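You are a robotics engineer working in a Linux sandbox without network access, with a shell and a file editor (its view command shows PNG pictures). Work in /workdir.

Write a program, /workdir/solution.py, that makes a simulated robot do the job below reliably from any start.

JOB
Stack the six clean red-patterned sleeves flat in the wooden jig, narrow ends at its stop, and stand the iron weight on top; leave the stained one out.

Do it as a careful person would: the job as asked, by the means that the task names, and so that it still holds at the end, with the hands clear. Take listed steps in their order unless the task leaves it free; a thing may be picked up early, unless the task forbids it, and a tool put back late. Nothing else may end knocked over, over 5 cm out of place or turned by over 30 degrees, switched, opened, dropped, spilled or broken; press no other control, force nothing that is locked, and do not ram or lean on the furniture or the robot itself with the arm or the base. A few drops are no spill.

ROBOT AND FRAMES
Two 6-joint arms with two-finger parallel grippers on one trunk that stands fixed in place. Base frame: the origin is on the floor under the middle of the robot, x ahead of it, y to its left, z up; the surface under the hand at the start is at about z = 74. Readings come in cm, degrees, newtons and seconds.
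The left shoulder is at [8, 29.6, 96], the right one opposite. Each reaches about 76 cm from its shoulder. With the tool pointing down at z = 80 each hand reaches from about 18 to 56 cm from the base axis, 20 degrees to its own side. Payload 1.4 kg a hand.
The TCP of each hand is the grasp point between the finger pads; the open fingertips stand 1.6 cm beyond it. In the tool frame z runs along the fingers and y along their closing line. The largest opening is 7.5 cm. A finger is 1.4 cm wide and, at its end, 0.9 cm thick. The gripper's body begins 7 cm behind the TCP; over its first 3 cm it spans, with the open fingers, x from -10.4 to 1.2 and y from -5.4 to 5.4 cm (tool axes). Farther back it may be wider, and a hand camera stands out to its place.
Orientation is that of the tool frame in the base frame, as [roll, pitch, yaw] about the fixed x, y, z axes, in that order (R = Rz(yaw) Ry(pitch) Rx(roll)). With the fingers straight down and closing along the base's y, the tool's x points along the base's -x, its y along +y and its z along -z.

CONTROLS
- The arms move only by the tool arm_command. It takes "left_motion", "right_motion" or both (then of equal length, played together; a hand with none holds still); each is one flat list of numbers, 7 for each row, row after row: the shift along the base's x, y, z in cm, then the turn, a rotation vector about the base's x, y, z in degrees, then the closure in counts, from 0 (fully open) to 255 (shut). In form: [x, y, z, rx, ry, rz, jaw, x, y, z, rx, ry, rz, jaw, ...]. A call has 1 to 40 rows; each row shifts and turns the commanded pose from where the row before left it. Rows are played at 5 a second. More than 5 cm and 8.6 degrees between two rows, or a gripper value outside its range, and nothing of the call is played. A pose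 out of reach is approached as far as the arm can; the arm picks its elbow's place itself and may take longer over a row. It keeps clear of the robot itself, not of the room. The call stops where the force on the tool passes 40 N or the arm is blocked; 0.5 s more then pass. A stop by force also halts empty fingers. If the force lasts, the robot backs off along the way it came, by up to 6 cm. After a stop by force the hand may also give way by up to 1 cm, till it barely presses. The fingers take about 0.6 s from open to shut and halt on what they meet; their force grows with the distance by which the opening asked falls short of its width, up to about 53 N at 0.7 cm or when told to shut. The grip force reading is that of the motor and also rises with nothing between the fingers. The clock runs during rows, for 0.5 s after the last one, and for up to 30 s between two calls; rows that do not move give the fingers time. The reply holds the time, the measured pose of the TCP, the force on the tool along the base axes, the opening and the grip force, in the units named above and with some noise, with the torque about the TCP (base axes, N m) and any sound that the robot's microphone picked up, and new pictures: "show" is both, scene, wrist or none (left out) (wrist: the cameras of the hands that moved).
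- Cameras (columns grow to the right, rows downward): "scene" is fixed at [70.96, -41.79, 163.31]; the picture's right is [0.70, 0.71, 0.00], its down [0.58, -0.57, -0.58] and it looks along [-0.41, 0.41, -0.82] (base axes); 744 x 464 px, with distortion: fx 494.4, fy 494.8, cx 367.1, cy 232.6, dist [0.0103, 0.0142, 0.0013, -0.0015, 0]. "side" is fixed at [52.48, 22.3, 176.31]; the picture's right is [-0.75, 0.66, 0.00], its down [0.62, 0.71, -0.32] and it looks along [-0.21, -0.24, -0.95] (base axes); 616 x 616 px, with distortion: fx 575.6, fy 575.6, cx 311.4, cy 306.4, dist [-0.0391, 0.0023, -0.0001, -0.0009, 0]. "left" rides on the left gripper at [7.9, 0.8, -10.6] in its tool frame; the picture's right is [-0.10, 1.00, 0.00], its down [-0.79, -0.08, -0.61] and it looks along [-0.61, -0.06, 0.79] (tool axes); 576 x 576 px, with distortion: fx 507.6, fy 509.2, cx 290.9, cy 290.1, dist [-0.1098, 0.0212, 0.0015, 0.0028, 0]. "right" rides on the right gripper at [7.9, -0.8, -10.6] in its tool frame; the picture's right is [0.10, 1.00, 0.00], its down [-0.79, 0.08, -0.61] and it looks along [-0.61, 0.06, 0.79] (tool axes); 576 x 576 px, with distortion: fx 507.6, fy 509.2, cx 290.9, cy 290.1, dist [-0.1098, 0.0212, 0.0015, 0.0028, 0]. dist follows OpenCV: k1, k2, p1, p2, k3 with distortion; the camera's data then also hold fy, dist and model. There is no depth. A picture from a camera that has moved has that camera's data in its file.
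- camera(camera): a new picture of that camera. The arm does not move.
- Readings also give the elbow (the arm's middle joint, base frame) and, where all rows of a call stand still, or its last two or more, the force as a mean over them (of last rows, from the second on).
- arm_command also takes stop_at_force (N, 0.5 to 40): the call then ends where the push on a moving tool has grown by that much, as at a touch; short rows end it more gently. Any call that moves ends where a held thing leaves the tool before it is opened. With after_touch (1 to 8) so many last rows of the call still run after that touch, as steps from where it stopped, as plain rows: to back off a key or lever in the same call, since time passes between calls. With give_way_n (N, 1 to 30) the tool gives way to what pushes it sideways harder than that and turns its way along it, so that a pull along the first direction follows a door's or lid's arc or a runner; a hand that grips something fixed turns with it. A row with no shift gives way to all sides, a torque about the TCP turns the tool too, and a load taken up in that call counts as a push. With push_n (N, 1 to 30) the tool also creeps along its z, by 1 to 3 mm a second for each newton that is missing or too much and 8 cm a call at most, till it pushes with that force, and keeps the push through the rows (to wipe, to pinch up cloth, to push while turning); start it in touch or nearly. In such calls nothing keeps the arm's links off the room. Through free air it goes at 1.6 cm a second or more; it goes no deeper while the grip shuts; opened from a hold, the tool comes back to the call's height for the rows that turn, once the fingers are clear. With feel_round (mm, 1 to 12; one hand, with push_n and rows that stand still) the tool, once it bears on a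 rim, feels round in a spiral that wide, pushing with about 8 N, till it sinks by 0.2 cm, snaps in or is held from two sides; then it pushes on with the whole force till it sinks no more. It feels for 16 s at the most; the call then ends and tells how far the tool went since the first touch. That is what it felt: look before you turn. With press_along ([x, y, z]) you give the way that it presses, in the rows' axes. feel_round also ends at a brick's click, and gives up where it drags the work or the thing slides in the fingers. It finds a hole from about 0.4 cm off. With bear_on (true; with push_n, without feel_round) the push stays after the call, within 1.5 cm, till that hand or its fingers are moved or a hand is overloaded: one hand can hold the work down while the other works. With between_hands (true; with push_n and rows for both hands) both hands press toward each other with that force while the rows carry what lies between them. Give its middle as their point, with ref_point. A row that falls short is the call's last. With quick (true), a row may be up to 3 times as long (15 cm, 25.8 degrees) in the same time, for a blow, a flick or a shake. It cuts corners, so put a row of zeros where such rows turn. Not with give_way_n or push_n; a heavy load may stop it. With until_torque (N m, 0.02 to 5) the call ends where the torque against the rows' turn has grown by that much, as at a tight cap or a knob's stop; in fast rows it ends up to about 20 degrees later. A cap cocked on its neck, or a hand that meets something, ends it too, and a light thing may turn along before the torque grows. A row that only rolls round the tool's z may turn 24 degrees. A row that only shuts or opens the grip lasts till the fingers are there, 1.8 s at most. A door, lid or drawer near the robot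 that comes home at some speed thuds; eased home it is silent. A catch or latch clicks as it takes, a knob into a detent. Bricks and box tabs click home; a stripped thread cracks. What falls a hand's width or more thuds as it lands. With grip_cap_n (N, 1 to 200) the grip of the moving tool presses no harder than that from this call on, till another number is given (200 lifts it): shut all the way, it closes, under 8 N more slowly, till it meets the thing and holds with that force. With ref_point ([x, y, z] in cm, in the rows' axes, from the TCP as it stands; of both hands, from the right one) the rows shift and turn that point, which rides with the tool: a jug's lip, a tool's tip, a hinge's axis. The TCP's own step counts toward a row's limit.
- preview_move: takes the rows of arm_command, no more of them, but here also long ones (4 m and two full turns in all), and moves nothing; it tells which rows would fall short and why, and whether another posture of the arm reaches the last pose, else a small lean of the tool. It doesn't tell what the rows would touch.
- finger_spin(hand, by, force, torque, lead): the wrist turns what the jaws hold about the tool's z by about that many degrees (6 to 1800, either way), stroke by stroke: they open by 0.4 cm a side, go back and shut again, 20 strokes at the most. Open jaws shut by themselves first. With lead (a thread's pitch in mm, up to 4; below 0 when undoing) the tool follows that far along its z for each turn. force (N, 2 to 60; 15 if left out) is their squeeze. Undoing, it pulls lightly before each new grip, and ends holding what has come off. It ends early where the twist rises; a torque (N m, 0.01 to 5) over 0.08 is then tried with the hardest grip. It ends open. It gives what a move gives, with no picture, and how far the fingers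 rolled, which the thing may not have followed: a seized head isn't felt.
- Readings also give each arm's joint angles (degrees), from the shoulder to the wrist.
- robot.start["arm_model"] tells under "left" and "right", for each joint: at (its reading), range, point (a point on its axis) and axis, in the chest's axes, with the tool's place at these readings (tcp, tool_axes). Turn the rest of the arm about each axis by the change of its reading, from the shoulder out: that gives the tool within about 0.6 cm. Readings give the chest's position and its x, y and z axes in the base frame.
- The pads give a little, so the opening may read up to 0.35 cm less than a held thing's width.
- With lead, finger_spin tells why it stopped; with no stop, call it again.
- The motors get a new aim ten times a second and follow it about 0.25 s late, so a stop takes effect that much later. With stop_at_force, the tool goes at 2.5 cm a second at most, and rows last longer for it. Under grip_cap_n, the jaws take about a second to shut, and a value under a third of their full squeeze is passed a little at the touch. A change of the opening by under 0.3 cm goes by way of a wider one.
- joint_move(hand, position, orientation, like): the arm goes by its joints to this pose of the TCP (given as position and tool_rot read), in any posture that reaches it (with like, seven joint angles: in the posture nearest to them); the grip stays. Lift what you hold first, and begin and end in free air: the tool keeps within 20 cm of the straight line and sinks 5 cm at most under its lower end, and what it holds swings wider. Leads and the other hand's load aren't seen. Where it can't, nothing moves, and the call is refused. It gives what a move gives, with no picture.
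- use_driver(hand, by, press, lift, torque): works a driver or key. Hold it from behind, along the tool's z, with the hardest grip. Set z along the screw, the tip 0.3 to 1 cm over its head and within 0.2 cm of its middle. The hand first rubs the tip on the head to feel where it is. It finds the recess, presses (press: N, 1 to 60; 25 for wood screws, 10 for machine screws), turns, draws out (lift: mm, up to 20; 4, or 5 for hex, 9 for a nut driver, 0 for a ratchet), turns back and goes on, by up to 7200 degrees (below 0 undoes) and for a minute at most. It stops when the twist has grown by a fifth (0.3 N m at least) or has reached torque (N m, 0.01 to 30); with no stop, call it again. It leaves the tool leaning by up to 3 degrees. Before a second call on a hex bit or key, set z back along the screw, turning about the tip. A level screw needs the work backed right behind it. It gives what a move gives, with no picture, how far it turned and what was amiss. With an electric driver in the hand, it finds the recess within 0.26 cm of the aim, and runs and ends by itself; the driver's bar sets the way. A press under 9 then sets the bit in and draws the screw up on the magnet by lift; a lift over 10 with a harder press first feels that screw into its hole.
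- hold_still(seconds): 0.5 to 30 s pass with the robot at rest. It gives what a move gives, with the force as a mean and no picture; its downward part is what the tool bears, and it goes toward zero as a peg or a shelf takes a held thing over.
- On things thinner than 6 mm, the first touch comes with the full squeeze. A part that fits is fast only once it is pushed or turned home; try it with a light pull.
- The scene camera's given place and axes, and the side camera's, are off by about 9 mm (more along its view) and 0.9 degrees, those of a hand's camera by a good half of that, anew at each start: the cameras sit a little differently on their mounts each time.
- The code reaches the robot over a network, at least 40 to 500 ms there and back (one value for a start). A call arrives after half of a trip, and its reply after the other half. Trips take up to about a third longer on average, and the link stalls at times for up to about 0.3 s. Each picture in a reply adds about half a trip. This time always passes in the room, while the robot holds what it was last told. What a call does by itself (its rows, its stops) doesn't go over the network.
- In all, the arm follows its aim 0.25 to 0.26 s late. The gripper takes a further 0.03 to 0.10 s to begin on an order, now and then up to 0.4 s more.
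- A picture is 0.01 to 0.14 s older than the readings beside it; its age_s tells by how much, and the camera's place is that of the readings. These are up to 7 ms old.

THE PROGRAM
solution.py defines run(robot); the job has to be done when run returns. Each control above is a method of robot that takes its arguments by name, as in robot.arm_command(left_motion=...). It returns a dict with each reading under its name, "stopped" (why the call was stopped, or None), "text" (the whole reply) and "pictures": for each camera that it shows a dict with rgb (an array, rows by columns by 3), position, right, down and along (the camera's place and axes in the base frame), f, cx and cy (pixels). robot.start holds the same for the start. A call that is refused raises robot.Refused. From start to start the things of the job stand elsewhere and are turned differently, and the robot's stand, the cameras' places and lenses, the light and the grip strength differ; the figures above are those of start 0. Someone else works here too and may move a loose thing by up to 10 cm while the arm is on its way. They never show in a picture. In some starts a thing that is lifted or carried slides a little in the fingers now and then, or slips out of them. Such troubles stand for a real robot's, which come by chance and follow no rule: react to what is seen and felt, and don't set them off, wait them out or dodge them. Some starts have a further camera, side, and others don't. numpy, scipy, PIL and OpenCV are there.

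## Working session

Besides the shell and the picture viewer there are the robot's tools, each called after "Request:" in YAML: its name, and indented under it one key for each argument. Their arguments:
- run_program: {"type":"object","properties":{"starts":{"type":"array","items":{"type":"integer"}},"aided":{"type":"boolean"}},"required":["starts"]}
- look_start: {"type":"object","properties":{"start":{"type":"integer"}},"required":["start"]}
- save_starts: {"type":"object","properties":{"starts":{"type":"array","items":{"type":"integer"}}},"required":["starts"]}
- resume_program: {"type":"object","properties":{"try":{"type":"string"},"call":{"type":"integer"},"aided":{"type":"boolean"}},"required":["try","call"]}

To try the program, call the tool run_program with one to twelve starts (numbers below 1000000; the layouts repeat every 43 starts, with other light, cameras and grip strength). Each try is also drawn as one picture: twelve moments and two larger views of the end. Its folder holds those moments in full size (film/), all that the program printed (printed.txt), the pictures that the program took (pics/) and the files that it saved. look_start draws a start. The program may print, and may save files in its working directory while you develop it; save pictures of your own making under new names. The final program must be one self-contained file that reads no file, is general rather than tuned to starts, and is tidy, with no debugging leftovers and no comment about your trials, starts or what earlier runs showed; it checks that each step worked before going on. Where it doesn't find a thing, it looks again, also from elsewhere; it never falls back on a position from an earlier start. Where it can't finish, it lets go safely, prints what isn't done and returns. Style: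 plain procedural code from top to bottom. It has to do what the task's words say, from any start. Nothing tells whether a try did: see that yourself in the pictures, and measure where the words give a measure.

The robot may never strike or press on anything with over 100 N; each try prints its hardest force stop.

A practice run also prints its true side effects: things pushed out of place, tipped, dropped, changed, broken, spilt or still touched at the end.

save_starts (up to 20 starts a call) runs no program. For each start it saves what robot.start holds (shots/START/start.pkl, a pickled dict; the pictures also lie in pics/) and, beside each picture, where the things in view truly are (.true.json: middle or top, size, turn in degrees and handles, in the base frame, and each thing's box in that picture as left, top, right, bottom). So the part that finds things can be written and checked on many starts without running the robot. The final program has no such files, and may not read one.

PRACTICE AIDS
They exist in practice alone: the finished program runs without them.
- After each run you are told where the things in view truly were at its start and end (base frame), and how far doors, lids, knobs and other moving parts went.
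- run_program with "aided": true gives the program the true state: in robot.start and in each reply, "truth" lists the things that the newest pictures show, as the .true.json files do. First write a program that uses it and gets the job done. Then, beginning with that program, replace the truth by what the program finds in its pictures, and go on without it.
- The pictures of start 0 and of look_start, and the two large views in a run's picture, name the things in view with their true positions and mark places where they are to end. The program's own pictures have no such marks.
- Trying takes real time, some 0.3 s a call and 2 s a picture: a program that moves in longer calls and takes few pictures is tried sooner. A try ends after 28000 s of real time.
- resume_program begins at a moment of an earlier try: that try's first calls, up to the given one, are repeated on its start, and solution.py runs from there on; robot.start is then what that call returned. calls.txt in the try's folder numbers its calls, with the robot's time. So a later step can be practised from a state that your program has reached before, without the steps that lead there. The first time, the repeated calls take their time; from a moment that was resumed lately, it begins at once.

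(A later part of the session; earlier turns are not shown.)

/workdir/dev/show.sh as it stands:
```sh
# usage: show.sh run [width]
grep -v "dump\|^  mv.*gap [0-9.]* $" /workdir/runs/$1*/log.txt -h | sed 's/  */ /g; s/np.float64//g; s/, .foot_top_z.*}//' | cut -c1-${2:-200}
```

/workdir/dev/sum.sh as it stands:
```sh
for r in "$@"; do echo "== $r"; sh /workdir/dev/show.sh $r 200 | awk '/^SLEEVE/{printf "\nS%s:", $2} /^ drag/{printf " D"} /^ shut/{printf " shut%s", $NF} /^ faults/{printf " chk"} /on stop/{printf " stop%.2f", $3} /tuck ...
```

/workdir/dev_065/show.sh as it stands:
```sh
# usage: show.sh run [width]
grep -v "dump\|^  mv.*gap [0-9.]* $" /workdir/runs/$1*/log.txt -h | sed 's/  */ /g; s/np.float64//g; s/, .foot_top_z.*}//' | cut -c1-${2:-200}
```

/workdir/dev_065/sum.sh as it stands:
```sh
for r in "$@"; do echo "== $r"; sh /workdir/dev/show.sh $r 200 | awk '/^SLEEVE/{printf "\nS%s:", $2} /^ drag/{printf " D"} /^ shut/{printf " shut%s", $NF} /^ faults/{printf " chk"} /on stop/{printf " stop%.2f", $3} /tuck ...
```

Request:
run_program:
  starts: [51,58,46,55,59,63,72,94,101,89]

```text
start 51: the program ran to its end; ended at 471 s after 240 calls; force stops 0; side effects: none; picture: runs/070_start51/film.png
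truly, at the start (base frame, cm): red-patterned sleeve middle [33.4, 39.2, 75.0]; red-patterned sleeve middle [33.7, 31.9, 75.0]; red-patterned sleeve middle [34.0, 25.1, 75.0]; red-patterned sleeve middle [33.4, 17.9, 75.0]; red-patterned sleeve middle [34.0, 3.9, 75.0]; red-patterned sleeve middle [33.4, -3.2, 75.0]; round iron weight middle [63.4, -16.2, 76.3], turned 140.0 degrees; red locking key middle [31.5, -37.0, 75.0], turned -98.0 degrees; red locking key middle [23.5, -37.0, 75.0], turned -83.0 degrees; stained red-patterned sleeve middle [33.7, 11.1, 75.0]; steel printing frame middle [26.0, -54.5, 74.9], turned -90.0 degrees; spit picture block middle [42.8, -41.5, 75.2], turned -2.0 degrees; letter r block middle [42.8, -48.0, 75.2], turned -96.0 degrees; letter a block middle [42.8, -35.0, 75.2], turned -87.0 degrees; letter o block middle [50.5, -40.6, 75.2], turned -85.0 degrees; letter a block middle [50.5, -46.1, 75.2], turned 88.0 degrees
truly, at the end (base frame, cm): red-patterned sleeve middle [33.6, -19.9, 75.5]; red-patterned sleeve middle [33.6, -19.6, 75.5]; red-patterned sleeve middle [33.6, -19.8, 75.4]; red-patterned sleeve middle [33.5, -19.9, 75.3]; red-patterned sleeve middle [33.5, -19.7, 75.3]; red-patterned sleeve middle [33.6, -19.5, 75.2]; round iron weight middle [33.0, -19.0, 77.8], turned 175.0 degrees; red locking key middle [23.5, -37.0, 75.0], turned -83.0 degrees; red locking key middle [31.5, -37.0, 75.0], turned -98.0 degrees; steel printing frame middle [26.0, -54.5, 74.9], turned -90.0 degrees; letter r block middle [42.8, -48.0, 75.2], turned -96.0 degrees; spit picture block middle [42.8, -41.5, 75.2], turned -2.0 degrees; letter a block middle [42.8, -35.0, 75.2], turned -87.0 degrees; letter a block middle [50.5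, -46.1, 75.2], turned 88.0 degrees; letter o block middle [50.5, -40.6, 75.2], turned -85.0 degrees; letter s block middle [50.5, -51.7, 75.2], turned -93.0 degrees

start 58: the program ran to its end; ended at 551 s after 289 calls; force stops 0; side effects: none; picture: runs/070_start58/film.png
truly, at the start (base frame, cm): red-patterned sleeve middle [33.4, 49.2, 75.0]; red-patterned sleeve middle [33.7, 41.9, 75.0]; red-patterned sleeve middle [34.0, 35.1, 75.0]; red-patterned sleeve middle [33.4, 27.9, 75.0]; red-patterned sleeve middle [34.0, 13.9, 75.0]; red-patterned sleeve middle [33.4, 6.8, 75.0]; round iron weight middle [55.2, -6.8, 76.3], turned -95.0 degrees; steel printing frame middle [26.0, -44.5, 74.9], turned -90.0 degrees; red locking key middle [31.5, -27.0, 75.0], turned -98.0 degrees; letter r block middle [42.8, -38.0, 75.2], turned -96.0 degrees; red locking key middle [23.5, -27.0, 75.0], turned -83.0 degrees; spit picture block middle [42.8, -31.5, 75.2], turned -2.0 degrees; letter a block middle [42.8, -25.0, 75.2], turned -87.0 degrees; letter a block middle [50.5, -36.1, 75.2], turned 88.0 degrees; letter s block middle [50.5, -41.7, 75.2], turned -93.0 degrees; letter o block middle [50.5, -30.6, 75.2], turned -85.0 degrees
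truly, at the end (base frame, cm): red-patterned sleeve middle [33.7, -10.0, 75.5]; red-patterned sleeve middle [33.5, -9.9, 75.5]; red-patterned sleeve middle [33.5, -9.6, 75.4]; red-patterned sleeve middle [33.5, -9.7, 75.3]; red-patterned sleeve middle [33.4, -9.9, 75.3]; red-patterned sleeve middle [33.4, -10.0, 75.2]; round iron weight middle [32.4, -9.7, 77.8], turned -82.0 degrees; steel printing frame middle [26.0, -44.5, 74.9], turned -90.0 degrees; letter r block middle [42.8, -38.0, 75.2], turned -96.0 degrees; red locking key middle [23.5, -27.0, 75.0], turned -83.0 degrees; red locking key middle [31.5, -27.0, 75.0], turned -98.0 degrees; yellow spacing bar middle [28.5, -62.0, 74.6], turned 2.0 degrees; spit picture block middle [42.8, -31.5, 75.2], turned -2.0 degrees; letter s block middle [50.5, -41.7, 75.2], turned -93.0 degrees; spit picture block middle [50.5, -47.3, 75.2], turned 3.0 degrees; stained red-patterned sleeve middle [33.2, 21.5, 75.0]

start 46: the program ran to its end; ended at 590 s after 296 calls; force stops 1, the hardest at 40 N; side effects: none; picture: runs/070_start46/film.png
truly, at the start (base frame, cm): red-patterned sleeve middle [33.4, 44.2, 75.0]; red-patterned sleeve middle [33.7, 36.9, 75.0]; red-patterned sleeve middle [34.0, 30.1, 75.0]; red-patterned sleeve middle [33.4, 22.9, 75.0]; red-patterned sleeve middle [34.0, 9.0, 75.0]; red-patterned sleeve middle [33.4, 1.8, 75.0]; round iron weight middle [51.8, 5.4, 76.3], turned -63.0 degrees; stained red-patterned sleeve middle [33.7, 16.1, 75.0]; red locking key middle [23.5, -32.0, 75.0], turned -83.0 degrees; red locking key middle [31.5, -32.0, 75.0], turned -98.0 degrees; letter a block middle [42.8, -30.0, 75.2], turned -87.0 degrees; letter m block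 middle [50.5, -30.0, 75.2], turned -94.0 degrees; spit picture block middle [42.8, -36.5, 75.2], turned -2.0 degrees
truly, at the end (base frame, cm): red-patterned sleeve middle [33.5, -15.0, 75.5]; red-patterned sleeve middle [33.4, -15.0, 75.5]; red-patterned sleeve middle [33.5, -14.7, 75.4]; red-patterned sleeve middle [33.5, -14.9, 75.3]; red-patterned sleeve middle [33.5, -14.9, 75.3]; red-patterned sleeve middle [33.5, -14.6, 75.2]; round iron weight middle [32.5, -15.0, 77.8], turned -93.0 degrees; steel printing frame middle [26.0, -49.5, 74.9], turned -90.0 degrees; red locking key middle [23.5, -32.0, 75.0], turned -83.0 degrees; red locking key middle [31.5, -32.0, 75.0], turned -98.0 degrees; letter r block middle [42.8, -43.0, 75.2], turned -96.0 degrees; spit picture block middle [42.8, -36.5, 75.2], turned -2.0 degrees; letter a block middle [42.8, -30.0, 75.2], turned -87.0 degrees; yellow spacing bar middle [28.5, -67.0, 74.6], turned 2.0 degrees; letter s block middle [50.5, -46.7, 75.2], turned -93.0 degrees; letter a block middle [50.5, -41.1, 75.2], turned 88.0 degrees

start 55: the program ran to its end; ended at 388 s after 216 calls; force stops 0; side effects: none; picture: runs/070_start55/film.png
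truly, at the start (base frame, cm): red-patterned sleeve middle [33.4, 34.2, 75.0]; red-patterned sleeve middle [33.7, 26.9, 75.0]; red-patterned sleeve middle [34.0, 20.1, 75.0]; red-patterned sleeve middle [33.4, 12.9, 75.0]; red-patterned sleeve middle [34.0, -1.1, 75.0]; red-patterned sleeve middle [33.4, -8.2, 75.0]; round iron weight middle [59.0, -15.3, 76.3], turned -180.0 degrees; red locking key middle [23.5, -42.0, 75.0], turned -83.0 degrees; red locking key middle [31.5, -42.0, 75.0], turned -98.0 degrees; steel printing frame middle [26.0, -59.5, 74.9], turned -90.0 degrees; spit picture block middle [42.8, -46.5, 75.2], turned -2.0 degrees; stained red-patterned sleeve middle [33.7, 6.1, 75.0]; letter a block middle [42.8, -40.0, 75.2], turned -87.0 degrees; letter r block middle [42.8, -53.0, 75.2], turned -96.0 degrees; letter o block middle [50.5, -45.6, 75.2], turned -85.0 degrees; letter m block middle [50.5, -40.0, 75.2], turned -94.0 degrees
truly, at the end (base frame, cm): red-patterned sleeve middle [33.7, -24.5, 75.5]; red-patterned sleeve middle [33.4, -24.7, 75.5]; red-patterned sleeve middle [33.4, -24.9, 75.4]; red-patterned sleeve middle [33.5, -24.6, 75.4]; red-patterned sleeve middle [33.4, -24.5, 75.3]; red-patterned sleeve middle [33.4, -24.8, 75.2]; round iron weight middle [59.0, -15.3, 76.3], turned -180.0 degrees; red locking key middle [23.5, -42.0, 75.0], turned -83.0 degrees; red locking key middle [31.5, -42.0, 75.0], turned -98.0 degrees; letter a block middle [42.8, -40.0, 75.2], turned -87.0 degrees; stained red-patterned sleeve middle [33.0, -8.8, 75.0]; spit picture block middle [42.8, -46.5, 75.2], turned -2.0 degrees; letter m block middle [50.5, -40.0, 75.2], turned -94.0 degrees; letter r block middle [42.8, -53.0,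 75.2], turned -96.0 degrees; letter o block middle [50.5, -45.6, 75.2], turned -85.0 degrees; steel printing frame middle [26.0, -59.5, 74.9], turned -90.0 degrees
Not done: stacking the clean sleeves and standing the weight on them, because the jig is not recognised.

start 59: the program ran to its end; ended at 529 s after 259 calls; force stops 0; side effects: none; picture: runs/070_start59/film.png
truly, at the start (base frame, cm): red-patterned sleeve middle [33.4, 39.2, 75.0]; red-patterned sleeve middle [33.7, 31.9, 75.0]; red-patterned sleeve middle [34.0, 25.1, 75.0]; red-patterned sleeve middle [33.4, 17.9, 75.0]; red-patterned sleeve middle [34.0, 3.9, 75.0]; red-patterned sleeve middle [33.4, -3.2, 75.0]; round iron weight middle [55.1, -15.7, 76.3], turned 8.0 degrees; stained red-patterned sleeve middle [33.7, 11.1, 75.0]; red locking key middle [31.5, -37.0, 75.0], turned -98.0 degrees; red locking key middle [23.5, -37.0, 75.0], turned -83.0 degrees; steel printing frame middle [26.0, -54.5, 74.9], turned -90.0 degrees; spit picture block middle [42.8, -41.5, 75.2], turned -2.0 degrees; letter r block middle [42.8, -48.0, 75.2], turned -96.0 degrees; letter a block middle [42.8, -35.0, 75.2], turned -87.0 degrees; letter o block middle [50.5, -40.6, 75.2], turned -85.0 degrees; letter a block middle [50.5, -46.1, 75.2], turned 88.0 degrees
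truly, at the end (base frame, cm): red-patterned sleeve middle [33.5, -19.8, 75.5]; red-patterned sleeve middle [33.5, -19.7, 75.5]; red-patterned sleeve middle [33.5, -19.5, 75.4]; red-patterned sleeve middle [33.5, -19.9, 75.3]; red-patterned sleeve middle [33.4, -19.9, 75.3]; red-patterned sleeve middle [33.5, -19.5, 75.2]; round iron weight middle [31.9, -19.7, 77.8], turned 13.0 degrees; red locking key middle [23.5, -37.0, 75.0], turned -83.0 degrees; red locking key middle [31.5, -37.0, 75.0], turned -98.0 degrees; steel printing frame middle [26.0, -54.5, 74.9], turned -90.0 degrees; spit picture block middle [42.8, -41.5, 75.2], turned -2.0 degrees; letter r block middle [42.8, -48.0, 75.2], turned -96.0 degrees; letter a block middle [42.8, -35.0, 75.2], turned -87.0 degrees; letter a block middle [50.5, -46.1, 75.2], turned 88.0 degrees; letter o block middle [50.5, -40.6, 75.2], turned -85.0 degrees; letter s block middle [50.5, -51.7, 75.2], turned -93.0 degrees

start 63: the program ran to its end; ended at 360 s after 208 calls; force stops 0; side effects: none; picture: runs/070_start63/film.png
truly, at the start (base frame, cm): red-patterned sleeve middle [33.4, 39.2, 75.0]; red-patterned sleeve middle [33.7, 31.9, 75.0]; red-patterned sleeve middle [34.0, 25.1, 75.0]; red-patterned sleeve middle [33.4, 17.9, 75.0]; red-patterned sleeve middle [34.0, 3.9, 75.0]; red-patterned sleeve middle [33.4, -3.2, 75.0]; round iron weight middle [58.4, -16.3, 76.3], turned -80.0 degrees; red locking key middle [31.5, -37.0, 75.0], turned -98.0 degrees; red locking key middle [23.5, -37.0, 75.0], turned -83.0 degrees; stained red-patterned sleeve middle [33.7, 11.1, 75.0]; steel printing frame middle [26.0, -54.5, 74.9], turned -90.0 degrees; spit picture block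 middle [42.8, -41.5, 75.2], turned -2.0 degrees; letter r block middle [42.8, -48.0, 75.2], turned -96.0 degrees; letter a block middle [42.8, -35.0, 75.2], turned -87.0 degrees; letter o block middle [50.5, -40.6, 75.2], turned -85.0 degrees; letter a block middle [50.5, -46.1, 75.2], turned 88.0 degrees
truly, at the end (base frame, cm): red-patterned sleeve middle [33.5, -19.4, 75.5]; red-patterned sleeve middle [33.4, -19.3, 75.5]; red-patterned sleeve middle [33.5, -19.7, 75.4]; red-patterned sleeve middle [33.5, -19.5, 75.4]; red-patterned sleeve middle [33.5, -19.9, 75.3]; red-patterned sleeve middle [33.6, -19.6, 75.2]; round iron weight middle [58.4, -16.3, 76.3], turned -80.0 degrees; red locking key middle [23.5, -37.0, 75.0], turned -83.0 degrees; red locking key middle [31.5, -37.0, 75.0], turned -98.0 degrees; letter a block middle [42.8, -35.0, 75.2], turned -87.0 degrees; stained red-patterned sleeve middle [32.5, -3.5, 75.0]; spit picture block middle [42.8, -41.5, 75.2], turned -2.0 degrees; letter m block middle [50.5, -35.0, 75.2], turned -94.0 degrees; letter r block middle [42.8, -48.0, 75.2], turned -96.0 degrees; steel printing frame middle [26.0, -54.5, 74.9], turned -90.0 degrees; letter o block middle [50.5, -40.6, 75.2], turned -85.0 degrees
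Not done: stacking the clean sleeves and standing the weight on them, because the jig is not recognised.

start 72: the program ran to its end; ended at 510 s after 279 calls; force stops 0; side effects: none; picture: runs/070_start72/film.png
truly, at the start (base frame, cm): red-patterned sleeve middle [33.4, 34.2, 75.0]; red-patterned sleeve middle [33.7, 26.9, 75.0]; red-patterned sleeve middle [34.0, 20.1, 75.0]; red-patterned sleeve middle [33.4, 12.9, 75.0]; red-patterned sleeve middle [34.0, -1.0, 75.0]; red-patterned sleeve middle [33.4, -8.2, 75.0]; round iron weight middle [54.8, -29.7, 76.3], turned 49.0 degrees; stained red-patterned sleeve middle [33.7, 6.1, 75.0]; red locking key middle [23.5, -42.0, 75.0], turned -83.0 degrees; red locking key middle [31.5, -42.0, 75.0], turned -98.0 degrees; steel printing frame middle [26.0, -59.5, 74.9], turned -90.0 degrees; spit picture block middle [42.8, -46.5, 75.2], turned -2.0 degrees; letter r block middle [42.8, -53.0, 75.2], turned -96.0 degrees; letter a block middle [42.8, -40.0, 75.2], turned -87.0 degrees; letter o block middle [50.5, -45.6, 75.2], turned -85.0 degrees; letter a block middle [50.5, -51.1, 75.2], turned 88.0 degrees
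truly, at the end (base frame, cm): red-patterned sleeve middle [33.7, -24.5, 75.5]; red-patterned sleeve middle [33.5, -24.6, 75.5]; red-patterned sleeve middle [33.5, -24.7, 75.4]; red-patterned sleeve middle [33.5, -24.5, 75.3]; red-patterned sleeve middle [33.5, -24.5, 75.3]; red-patterned sleeve middle [33.5, -24.6, 75.2]; round iron weight middle [32.8, -24.3, 77.8], turned 88.0 degrees; red locking key middle [23.5, -42.0, 75.0], turned -83.0 degrees; red locking key middle [31.5, -42.0, 75.0], turned -98.0 degrees; steel printing frame middle [26.0, -59.5, 74.9], turned -90.0 degrees; spit picture block middle [42.8, -46.5, 75.2], turned -2.0 degrees; letter a block middle [42.8, -40.0, 75.2], turned -87.0 degrees; letter r block middle [42.8, -53.0, 75.2], turned -96.0 degrees; letter o block middle [50.5, -45.6, 75.2], turned -85.0 degrees; letter a block middle [50.5, -51.1, 75.2], turned 88.0 degrees; letter m block middle [50.5, -40.0, 75.2], turned -94.0 degrees

start 94: the program ran to its end; ended at 487 s after 266 calls; force stops 0; side effects: none; picture: runs/070_start94/film.png
truly, at the start (base frame, cm): red-patterned sleeve middle [33.4, 39.2, 75.0]; red-patterned sleeve middle [33.7, 31.9, 75.0]; red-patterned sleeve middle [34.0, 25.1, 75.0]; red-patterned sleeve middle [33.4, 17.9, 75.0]; red-patterned sleeve middle [34.0, 3.9, 75.0]; red-patterned sleeve middle [33.4, -3.2, 75.0]; round iron weight middle [63.4, -16.2, 76.3], turned 140.0 degrees; red locking key middle [31.5, -37.0, 75.0], turned -98.0 degrees; red locking key middle [23.5, -37.0, 75.0], turned -83.0 degrees; stained red-patterned sleeve middle [33.7, 11.1, 75.0]; steel printing frame middle [26.0, -54.5, 74.9], turned -90.0 degrees; spit picture block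 middle [42.8, -41.5, 75.2], turned -2.0 degrees; letter r block middle [42.8, -48.0, 75.2], turned -96.0 degrees; letter a block middle [42.8, -35.0, 75.2], turned -87.0 degrees; letter o block middle [50.5, -40.6, 75.2], turned -85.0 degrees; letter a block middle [50.5, -46.1, 75.2], turned 88.0 degrees
truly, at the end (base frame, cm): red-patterned sleeve middle [33.7, -19.6, 75.5]; red-patterned sleeve middle [33.5, -19.6, 75.5]; red-patterned sleeve middle [33.5, -19.4, 75.4]; red-patterned sleeve middle [33.5, -19.7, 75.3]; red-patterned sleeve middle [33.5, -19.7, 75.3]; red-patterned sleeve middle [33.6, -19.5, 75.2]; round iron weight middle [32.2, -19.5, 77.7], turned -179.0 degrees; red locking key middle [23.5, -37.0, 75.0], turned -83.0 degrees; red locking key middle [31.5, -37.0, 75.0], turned -98.0 degrees; steel printing frame middle [26.0, -54.5, 74.9], turned -90.0 degrees; letter r block middle [42.8, -48.0, 75.2], turned -96.0 degrees; spit picture block middle [42.8, -41.5, 75.2], turned -2.0 degrees; letter a block middle [42.8, -35.0, 75.2], turned -87.0 degrees; letter a block middle [50.5, -46.1, 75.2], turned 88.0 degrees; letter o block middle [50.5, -40.6, 75.2], turned -85.0 degrees; letter s block middle [50.5, -51.7, 75.2], turned -93.0 degrees

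start 101: the program ran to its end; ended at 497 s after 272 calls; force stops 0; side effects: none; picture: runs/070_start101/film.png
truly, at the start (base frame, cm): red-patterned sleeve middle [33.4, 49.2, 75.0]; red-patterned sleeve middle [33.7, 41.9, 75.0]; red-patterned sleeve middle [34.0, 35.1, 75.0]; red-patterned sleeve middle [33.4, 27.9, 75.0]; red-patterned sleeve middle [34.0, 13.9, 75.0]; red-patterned sleeve middle [33.4, 6.8, 75.0]; round iron weight middle [55.2, -6.8, 76.3], turned -95.0 degrees; steel printing frame middle [26.0, -44.5, 74.9], turned -90.0 degrees; red locking key middle [31.5, -27.0, 75.0], turned -98.0 degrees; letter r block middle [42.8, -38.0, 75.2], turned -96.0 degrees; red locking key middle [23.5, -27.0, 75.0], turned -83.0 degrees; spit picture block middle [42.8, -31.5, 75.2], turned -2.0 degrees; stained red-patterned sleeve middle [33.7, 21.1, 75.0]; letter a block middle [42.8, -25.0, 75.2], turned -87.0 degrees; letter a block middle [50.5, -36.1, 75.2], turned 88.0 degrees; letter s block middle [50.5, -41.7, 75.2], turned -93.0 degrees
truly, at the end (base frame, cm): red-patterned sleeve middle [33.7, -9.5, 75.5]; red-patterned sleeve middle [33.6, -9.9, 75.5]; red-patterned sleeve middle [33.6, -9.5, 75.4]; red-patterned sleeve middle [33.7, -9.7, 75.3]; red-patterned sleeve middle [33.5, -9.8, 75.3]; red-patterned sleeve middle [33.6, -9.5, 75.2]; round iron weight middle [32.4, -9.8, 77.8], turned -82.0 degrees; steel printing frame middle [26.0, -44.5, 74.9], turned -90.0 degrees; letter r block middle [42.8, -38.0, 75.2], turned -96.0 degrees; red locking key middle [23.5, -27.0, 75.0], turned -83.0 degrees; red locking key middle [31.5, -27.0, 75.0], turned -98.0 degrees; yellow spacing bar middle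 [28.5, -62.0, 74.6], turned 2.0 degrees; spit picture block middle [42.8, -31.5, 75.2], turned -2.0 degrees; stained red-patterned sleeve middle [33.2, 21.0, 75.0]; letter s block middle [50.5, -41.7, 75.2], turned -93.0 degrees; spit picture block middle [50.5, -47.3, 75.2], turned 3.0 degrees

start 89: the program ran to its end; ended at 463 s after 263 calls; force stops 0; side effects: none; picture: runs/070_start89/film.png
truly, at the start (base frame, cm): red-patterned sleeve middle [33.4, 44.2, 75.0]; red-patterned sleeve middle [33.7, 36.9, 75.0]; red-patterned sleeve middle [34.0, 30.1, 75.0]; red-patterned sleeve middle [33.4, 22.9, 75.0]; red-patterned sleeve middle [34.0, 8.9, 75.0]; red-patterned sleeve middle [33.4, 1.8, 75.0]; round iron weight middle [51.8, 5.4, 76.3], turned -63.0 degrees; red locking key middle [31.5, -32.0, 75.0], turned -98.0 degrees; red locking key middle [23.5, -32.0, 75.0], turned -83.0 degrees; spit picture block middle [42.8, -36.5, 75.2], turned -2.0 degrees; letter r block middle [42.8, -43.0, 75.2], turned -96.0 degrees; steel printing frame middle [26.0, -49.5, 74.9], turned -90.0 degrees; stained red-patterned sleeve middle [33.7, 16.1, 75.0]; letter a block middle [42.8, -30.0, 75.2], turned -87.0 degrees; letter o block middle [50.5, -35.6, 75.2], turned -85.0 degrees; letter a block middle [50.5, -41.1, 75.2], turned 88.0 degrees
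truly, at the end (base frame, cm): red-patterned sleeve middle [33.5, -14.8, 75.5]; red-patterned sleeve middle [33.5, -14.7, 75.5]; red-patterned sleeve middle [33.7, -14.4, 75.4]; red-patterned sleeve middle [33.4, -14.9, 75.3]; red-patterned sleeve middle [33.5, -14.8, 75.3]; red-patterned sleeve middle [33.5, -14.7, 75.2]; round iron weight middle [33.0, -15.0, 77.8], turned -92.0 degrees; steel printing frame middle [26.0, -49.5, 74.9], turned -90.0 degrees; red locking key middle [23.5, -32.0, 75.0], turned -83.0 degrees; red locking key middle [31.5, -32.0, 75.0], turned -98.0 degrees; letter r block middle [42.8, -43.0, 75.2], turned -96.0 degrees; spit picture block middle [42.8, -36.5, 75.2], turned -2.0 degrees; yellow spacing bar middle [28.5, -67.0, 74.6], turned 2.0 degrees; letter a block middle [42.8, -30.0, 75.2], turned -87.0 degrees; letter s block middle [50.5, -46.7, 75.2], turned -93.0 degrees; letter a block middle [50.5, -41.1, 75.2], turned 88.0 degrees
```

```bash
cd /workdir; for s in 55 63; do grep -v dump runs/070_start$s/log.txt | sed 's/  */ /g; s/np.float64//g' | cut -c1-190 | tail -24; ls runs/070_start$s | grep jpg | tail -6 | tr '\n' ' '; echo; done; sh dev/sum.sh 070_start51 070_start58 070_start46 070_start55 070_start59 070_start63 070_start72 070_start94 070_start101 070_start89 | tr '\n' ' ' | sed 's/== /\n/g; s/stop0.00//g; s/shut0.1[0-9]/ok/g'
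```

```text
 mv r t 364.5 err [-0.23 -0.16 -0.43] [-1.09 0.42 0.35] F [0.8 1.4 3.7] gap 3.37 
 shut 15.61 [15.54 -2.09 1.84] 0.15
 mv r t 368.4 err [0.47 0.18 0.43] [ 0.62 -1.8 0.02] F [ 3.4 2.6 -1.7] gap 0.15 
 mv r t 369.8 err [ 0.33 -0.08 -0.05] [-0.87 -0.58 -1.17] F [-0.2 0.8 -3.9] gap 0.15 
 mv r t 371.2 err [ 0.52 -0.09 -0.19] [-1.18 -0.49 -1.26] F [-4.1 2.6 1.4] gap 0.15 
 mv r t 372.7 err [ 0.85 -0.17 -0.42] [-1.79 -0.73 -0.83] F [-2.6 3.1 1.6] gap 0.15 
 mv r t 375.4 err [ 0.23 -0.11 -0.05] [-0.09 -0.93 -0.15] F [ 2.5 -5. -3.2] gap 0.15 
 mv r t 376.9 err [ 0.23 -0.14 -0.13] [-0.17 -0.78 -0.1 ] F [ 2.1 -3.9 -4.4] gap 0.15 
 mv r t 381.0 err [0.22 0.04 0.09] [-0.1 -0.41 0.16] F [-0.4 0.4 -4.3] gap 2.06 
 cam [ 0. 0. -0.] [-0.14 0.05 -0.05 0.02 -0.12 -0.26] 90 0.87
 cam [ 0. 0. -0.] [-0.14 0.05 -0.05 0.01 -0.13 -0.26] 90 0.87
 cam [ 2. -0.5 4. ] [-0.38 0.24 -0.08 1.27 2.99 -0.83] 100 0.97
 mv r t 383.9 err [ 0.37 -0.05 0.09] [-0.27 -0.78 0.04] F [ 1. -4.5 -0.6] gap 7.5 
 cam [ 0. 0. -0.] [-2.03 0.18 -1.05 -0.96 -3.66 -4.33] 345 0.86
 seen [10 16 15 16]
 faults [0.09 0.01 0.02 0.01] [0.35 0.35 0.35 0.35 0.25 0.25 0.35 0.35 0.25]
 mv r t 385.1 err [ 1.83 0.21 -1.59] [ -5.68 -21.26 -18.5 ] F [ 0.6 -2.7 -3. ] gap 7.5 
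 RESYNC 2.43 ["right hand out of reach, approached as far as the arm can: row 1 (row 1: the arm would meet the robot's body; short by 1.9 cm and 0.0 degrees)"]
 mv r t 386.0 err [ 1.77 0.26 -4.58] [ -5.55 -21.08 -18.5 ] F [ 0.8 -3.3 -2.4] gap 7.5 
 RESYNC 4.91 ["right hand out of reach, approached as far as the arm can: row 1 (row 1: the arm would meet the robot's body; short by 3.1 cm and 2.0 degrees)"]
 mv r t 386.9 err [ 1.77 0.26 -8.57] [ -5.53 -21.08 -18.41] F [ 0.4 -2.7 -2.7] gap 7.5 
 RESYNC 8.75 ["right hand out of reach, approached as far as the arm can: row 1 (row 1: the arm would meet the robot's body; short by 3.6 cm and 2.0 degrees)"]
 mv r t 387.9 err [ -2.34 17.12 -13.43] [ 38.78 -11.04 -15.83] F [ 0.9 -2.5 -2.2] gap 7.5 
 RESYNC 21.88 ["right hand out of reach, approached as far as the arm can: row 1 (row 1: the arm would meet the robot's body; short by 1.7 cm and 1.0 degrees)"]
v29_sleeve6.jpg v30_sleeve6.jpg v31_sleeve6.jpg v32_sleeve6.jpg v33_sleeve6.jpg v34_check.jpg 
 mv r t 340.9 err [0.28 0.24 0.61] [ 0.82 -1.16 -0.07] F [ 2.8 4.5 -1.3] gap 0.1 
 mv r t 342.3 err [ 0.52 -0.01 0.07] [-0.19 -0.67 -1.59] F [ 4.7 2.4 -4.2] gap 0.1 
 mv r t 343.7 err [ 0.6 -0.18 -0.45] [-1.22 0.27 -1.52] F [-5.8 0.8 1.1] gap 0.1 
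 mv r t 345.1 err [ 0.71 -0.34 -0.43] [-1.55 -0.07 -1.38] F [-3.3 2.8 2.6] gap 0.1 
 mv r t 347.8 err [0.22 0.1 0.05] [ 0.12 -0.77 0.45] F [ 1.9 -3.4 -3. ] gap 0.1 
 mv r t 349.2 err [-0.07 0.1 0.03] [ 0.19 -0.25 0.1 ] F [ 3.1 -3.6 -3.5] gap 0.1 
 mv r t 353.2 err [0.17 0.03 0.17] [-0.3 0.02 0.41] F [ 0. 2. -2.8] gap 2.01 
 cam [ 0. 0. -0.] [-0.06 0.04 -0.04 0.09 -0.01 -0.09] 97 0.9
 cam [-0.3 0. -0. ] [ 0.13 0.07 -0.04 0.01 -0.19 -0.31] 96 0.89
 cam [ 2.5 -0.5 4. ] [-0.74 0.17 -0.04 1.44 3.37 -0.66] 99 0.92
 mv r t 356.0 err [ 0.13 -0.11 -0.01] [ 0.51 -0.73 0.08] F [ 3.6 -3.8 -0.3] gap 7.45 
 cam [ 0. 0. -0.] [-2. -0.22 -1.6 -0.72 -2.61 -3. ] 353 0.84
 cam [-1.5 -1.5 -0. ] [-0.51 1.3 -1.61 -0.77 -2.67 -3.06] 354 0.85
 cam [-1.5 -2. -0. ] [-0.52 1.83 -1.63 -0.83 -2.76 -3.14] 364 0.87
 seen [16 16 16 16]
 faults [0.03 0. 0.02 0.01] [0.15 0.15 0.15 0.15 0.15 0.15 0.25 0.15 0.15]
 mv r t 357.5 err [ 1.54 -0.29 -2.53] [ -4.57 -19.47 -17.33] F [ 3.4 -4.9 -1.5] gap 7.45 
 RESYNC 2.97 ["right hand out of reach, approached as far as the arm can: row 1 (row 1: the arm would meet the robot's body; short by 3.1 cm and 1.0 degrees)"]
 mv r t 358.4 err [ 1.53 -0.28 -5.53] [ -4.58 -19.47 -17.33] F [ 3.4 -4.5 -2.7] gap 7.45 
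 RESYNC 5.74 ["right hand out of reach, approached as far as the arm can: row 1 (row 1: the arm would meet the robot's body; short by 3.5 cm and 3.0 degrees)"]
 mv r t 359.2 err [ 1.53 -0.28 -9.54] [ -4.56 -19.48 -17.23] F [ 3.3 -4. -1.7] gap 7.45 
 RESYNC 9.66 ["right hand out of reach, approached as far as the arm can: row 1 (row 1: the arm would meet the robot's body; short by 3.2 cm and 3.0 degrees)"]
 mv r t 360.1 err [ -2.82 21.1 -14.4 ] [ 39.78 -9.24 -15.66] F [ 3.3 -4.8 -0.9] gap 7.45 
 RESYNC 25.7 ["right hand out of reach, approached as far as the arm can: row 1 (row 1: the arm would meet the robot's body; short by 2.2 cm and 3.0 degrees)"]
v25_sleeve6.jpg v26_sleeve6.jpg v27_sleeve6.jpg v28_sleeve6.jpg v29_sleeve6.jpg v30_check.jpg 

070_start51  S0: ok chk  S1: ok chk  S2: D D S3: ok chk  S4: ok chk  S5: D D D ok chk  S6: D D D ok chk  D D W: knob knob W: 
070_start58  S0: ok chk  S1: ok chk D chk  S2: D D S3: D ok chk  S4: D D shut0.1 chk  S5: D D D ok chk  S6: D D D ok chk D chk  D D W: knob knob W: 
070_start46  S0: RESYNC STOPPED ok chk  S1: ok chk  S2: D D S3: ok chk  S4: D D ok chk  S5: D D D D ok chk  S6: D D D D ok chk D chk  D D W: knob knob W: 
070_start55  S0: ok chk  S1: ok chk  S2: D D S3: ok chk  S4: ok chk  S5: D D D D ok chk D chk  S6: D D D ok chk RESYNC RESYNC RESYNC RESYNC Not done: stacking the clean sleeves and standing the weight on them, because the jig is not recognised. 
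070_start59  S0: ok chk  S1: ok chk  S2: D D S3: ok chk D chk  S4: ok chk  S5: D D D ok chk  S6: D D D ok chk  D D W: knob knob W: 
070_start63  S0: ok chk  S1: ok chk  S2: D D S3: shut0.0 ok chk  S4: ok chk  S5: D D D ok chk  S6: D D D shut0.1 chk RESYNC RESYNC RESYNC RESYNC Not done: stacking the clean sleeves and standing the weight on them, because the jig is not recognised. 
070_start72  S0: ok chk  S1: ok chk D chk  S2: D D HOOKED D S3: ok chk  S4: ok chk  S5: D D D ok chk  S6: D D D ok chk  D D W: knob knob W: knob knob STOPPED RESYNC STOPPED W: knob knob W: 
070_start94  S0: ok chk  S1: ok chk  S2: D D D S3: ok chk  S4: ok chk  S5: D D D ok chk D chk  S6: D D D ok chk  D D W: knob knob W: knob knob W: 
070_start101  S0: ok chk  S1: ok chk  S2: D D S3: D ok chk  S4: D D ok chk  S5: D D D ok chk  S6: D D D shut0.1 chk  D D W: knob knob W: 
070_start89  S0: ok chk  S1: ok chk  S2: D D D S3: ok chk  S4: D D ok chk  S5: D D D ok chk  S6: D D D ok chk  D D W: knob knob W: 
```

```bash
cd /workdir; ls; wc -l dev/p*.py dev/dbg.py solution.py; cat dev/p2.py
```

```text
dev
dev_065
pics
runs
shots
solution.py
start0
   324 dev/p1.py
   197 dev/p2.py
   161 dev/p2_033.py
   348 dev/p3.py
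   250 dev/p3_033.py
   170 dev/p4.py
   107 dev/p4_033.py
    50 dev/dbg.py
  1089 solution.py
  2696 total


# ---------------------------------------------------------------- arms

class Unfinished(Exception):
    """A step failed although it was tried again."""


JOINTS = [0, 1, 3, 4, 5, 6]
PLAY = np.array([0.3, 1.45, 1.15, 0.75, 0.85, 0.55])


def forward(arm, q):
    """Pose of the TCP at these joint angles, and how it changes with each of them."""
    model, axes, shift, joints = arm["model"], np.eye(3), arm["chest"], []
    for angle, j in zip(q, JOINTS):
        point, axis = axes @ model["point"][j] + shift, axes @ model["axis"][j]
        joints.append((point, axis))
        step = spin(axis * (angle - model["at"][j]))
        axes, shift = step @ axes, step @ (shift - point) + point
    tcp = axes @ model["tcp"] + shift
    points, lines = np.array(joints).transpose(1, 0, 2)
    return tcp, axes @ np.transpose(model["tool_axes"]), np.vstack([np.radians(np.cross(lines, tcp - points).T), lines.T])


def inverse(arm, place, axes, q):
    """Joint angles for a pose, starting from q, and what is left of the distance to it."""
    low, high = np.array(arm["model"]["range"])[JOINTS].T
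    for _ in range(25):
        tcp, now, jacobian = forward(arm, q)
        error = np.r_[place - tcp, rotvec(axes @ now.T)]
        if np.abs(error).max() < 0.005:
            break
        step = np.linalg.solve(jacobian.T @ jacobian + 1e-4 * np.eye(6), jacobian.T @ error)
        q = np.clip(q + step / max(1, np.abs(step).max() / 20), low, high)
    return q, np.abs(error).max()


def believe(arm, bias):
    """Take the joints to stand this far from their motors' readings."""
    arm["bias"] = bias
    arm["place"], arm["axes"], _ = forward(arm, arm["motors"] + bias)


def read(arm, reply):
    name = arm["name"]
    place, axes = np.array(reply[name + "_position"], float), turn(*reply[name + "_tool_rot"])
    arm["motors"] = inverse(arm, place, axes, np.array(reply[name + "_joint angles"], float)[JOINTS])[0]
    arm["gap"], arm["force"], arm["reply"] = reply[name + "_finger_gap"], np.array(reply[name + "_force"], float), reply
    believe(arm, arm["bias"])


def new_arm(robot, name, home):
    arm = {"name": name, "robot": robot, "model": robot.start["arm_model"][name], "chest": np.array(robot.start["chest position"], float),
           "opening": 7.5, "lead": np.array([-PLAY, PLAY]), "bias": np.zeros(6), "mount": None, "located": False, "level": 0.3}
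    read(arm, robot.start)
    arm["aim"], arm["home"] = (arm["place"], arm["axes"]), (np.array(home, float), DOWN)
    return arm


def learn(arm, way, moved):
    """Note how far each joint has stayed behind its aim: a small surprise is friction, a large one a load, which acts both ways."""
    lag = inverse(arm, *arm["aim"], arm["motors"])[0] - arm["motors"]
    change = lag - np.where(way > 0, arm["lead"][1], arm["lead"][0])
    driven = moved | (way * change > 0)
    change = np.where(driven, change, lag - np.clip(lag, *arm["lead"]))
    friction = np.clip(change, -0.3 - 0.5 * PLAY, 0.3 + 0.5 * PLAY)
    arm["lead"] = arm["lead"] + change - friction + friction * driven * np.where([way < 0, way > 0], 0.8, 0.15)


def move(arm, poses, opening=None, step=3.0, rest=1, free=True, **options):
    """Take the TCP through the poses on straight lines, aiming each joint past its goal by its friction.

    In free air, where the arm comes to rest teaches how much that friction is, and a stopped move is finished slowly.
    Tells whether all rows were played; if not, the aim is taken anew from where the arm stands."""
    arm["opening"] = arm["opening"] if opening is None else opening
    counts = 255 * (1 - arm["opening"] / 7.5)
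    origin, before, (aim, aim_axes) = arm["place"], arm["motors"], arm["aim"]
    lead = np.clip(inverse(arm, aim, aim_axes, before)[0] - before, *arm["lead"])
    place, axes, rows, passed, way = arm["place"], arm["axes"], [], [], np.zeros(6)
    q = anchor = before + arm["bias"]
    for k, (goal, goal_axes) in enumerate(poses):
        swing = rotvec(goal_axes @ axes.T)
        n = int(max(np.linalg.norm(goal - place) / step, np.linalg.norm(swing) / (2.5 * step))) + 1
        for s in np.arange(1, n + 1) / n:
            q = inverse(arm, place + s * (goal - place), spin(s * swing) @ axes, q)[0]
            moving = np.abs(q - anchor) > 0.08
            way, anchor = np.where(moving, np.sign(q - anchor), way), np.where(moving, q, anchor)
            lead = np.where(way > 0, arm["lead"][1], np.where(way < 0, arm["lead"][0], 0.6 * lead + 0.4 * arm["lead"].mean(0)))
            target, target_axes, _ = forward(arm, q - arm["bias"] + lead)
            row = np.r_[target - aim, rotvec(target_axes @ aim_axes.T)]
            parts = int(max(np.linalg.norm(row[:3]) / 4.9, np.linalg.norm(row[3:]) / 8.4)) + 1
            rows += [[*(row / parts), counts]] * parts
            passed.append((place + (s - 0.5 / n) * (goal - place), k))
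            aim, aim_axes = target, target_axes
        place, axes = goal, goal_axes
    rows += [[0, 0, 0, 0, 0, 0, counts]] * rest
    for k in range(0, len(rows), 40):
        chosen = {key: value for key, value in options.items() if key != "show" or k + 40 >= len(rows)}
        reply = arm["robot"].arm_command(**{arm["name"] + "_motion": np.ravel(rows[k:k + 40]).tolist()}, **chosen)
        stopped, short = bool(reply["stopped"]), "out of reach" in reply["text"]
        if stopped or short:
            break
    read(arm, reply)
    missing, loaded = np.linalg.norm(place - arm["place"]), arm["gap"] > arm["opening"] + 1
    arm["aim"] = aim, aim_axes
    if len(poses): note('  mv', arm["name"][0], 't %.1f' % reply['t'], 'err', arm['place'] - poses[-1][0], rotvec(arm['axes'] @ poses[-1][1].T), 'F', arm['force'], 'gap', arm['gap'], reply['stopped'] or '')  #D
    if stopped or short or free and rest and missing > 2.5 and not loaded:
        arm["aim"] = forward(arm, arm["motors"] + (0 if stopped else lead))[:2]
        note('   RESYNC', round(missing, 2), [l for l in reply['text'].split('\n') if 'reach' in l or 'commanded' in l])  #D
    elif free and rest:
        learn(arm, way, way * (arm["motors"] - before) > 0.15)
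    if stopped and free and passed and missing > 3:
        if "stop_at_force" in options and missing > np.linalg.norm(place - origin) - 1:
            raise Unfinished("the %s arm is blocked" % arm["name"])
        k = min(passed, key=lambda point: np.linalg.norm(point[0] - arm["place"]))[1]
        return move(arm, poses[k:], step=1, rest=rest, **dict(options, stop_at_force=30))
    return not (stopped or short)


def arrive(arm, pose, within, **options):
    """Move to a pose, and again while the arm comes to rest too far from it."""
    for _ in range(4):
        move(arm, [pose], **options)
        if np.linalg.norm(arm["place"] - pose[0]) < within:
            break


def tip_at(frame, point, tilt, gap=0.0):
    """The TCP pose that puts the right-hand fingertip at a point of a flat frame (z above the deck), the tool tilted from straight down."""
    axes = turn(z=frame[2] + tilt[2]) @ turn(x=tilt[0]) @ turn(y=tilt[1]) @ DOWN
    return outof(frame, point) + [0, 0, DECK] - axes @ [0, -gap / 2, 1.6], axes


def tip_of(arm, frame, gap=0.0):
    return into(frame, arm["place"] + arm["axes"] @ [0, -gap / 2, 1.6]) - [0, 0, DECK]


def touch(arm, frame, point, tilt, gap=0.0):
    """Lower the fingertip toward this point, and on past it, until something holds it up. Returns its height there."""
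    for depth in point[2] - np.array([0, 0.5, 1.0]):
        move(arm, [tip_at(frame, (point[0], point[1], depth), tilt, gap)], step=1, free=False)
        level = tip_of(arm, frame, gap)[2]
        note('   touch', tip_of(arm, frame, gap) - [point[0], point[1], 0], depth)  #D
        if level > depth + 0.3:
            break
    return level


def give(arm, way):
    """How far the soft joints let a fingertip go along each axis, for each cm that it is pushed up while it slides this way."""
    rates = forward(arm, arm["motors"])[2][:3]
    sideways = rates[:2] @ (PLAY * rates[2]) / (PLAY @ rates[2] ** 2)
    return np.r_[sideways * (0.65 - 0.5 * unit(way) @ outward(arm, arm["place"])), 1]


def from_shoulder(arm, point):
    return (point - arm["chest"] - arm["model"]["point"][0]) * [1, 1, 0]


def outward(arm, point):
    return unit(from_shoulder(arm, point))


def bearing(arm, point):
    return np.degrees(np.arctan2(*outward(arm, point)[1::-1]))


def reaches(arm, pose, spare=2.5):
    return inverse(arm, pose[0] + spare * outward(arm, pose[0]), pose[1], arm["motors"])[1] < 0.05


def withdraw(arm):
    """Straight up, then back to the arm's resting place."""
    if np.linalg.norm(arm["place"] - arm["home"][0]) > 4:
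        lift = arm["place"] + [0, 0, max(0, DECK + 10 - arm["place"][2])] - outward(arm, arm["place"])
        move(arm, [(lift, arm["axes"]), arm["home"]], rest=0)


def scene_view(robot):
    return new_view(robot.camera(camera="scene")["pictures"]["scene"])


def hand_view(arm):
    """What the hand's camera shows now, placed where the arm is believed to be."""
    name = arm["name"]
    picture = arm["reply"].get("pictures", {}).get(name) or arm["robot"].camera(camera=name)["pictures"][name]
    if arm["mount"] is None:
        arm["mount"] = find_mount(picture, *forward(arm, arm["motors"])[:2], arm["gap"])
    view = dict(new_view(picture), place=arm["place"] + arm["axes"] @ arm["mount"][0], axes=arm["axes"] @ arm["mount"][1])
    mask_fingers(view, arm["place"], arm["axes"], arm["gap"])
    return view


def correct(arm, change):
    q = inverse(arm, arm["place"] + change[:3], spin(change[3:]) @ arm["axes"], arm["motors"] + arm["bias"])[0]
    believe(arm, q - arm["motors"])
```

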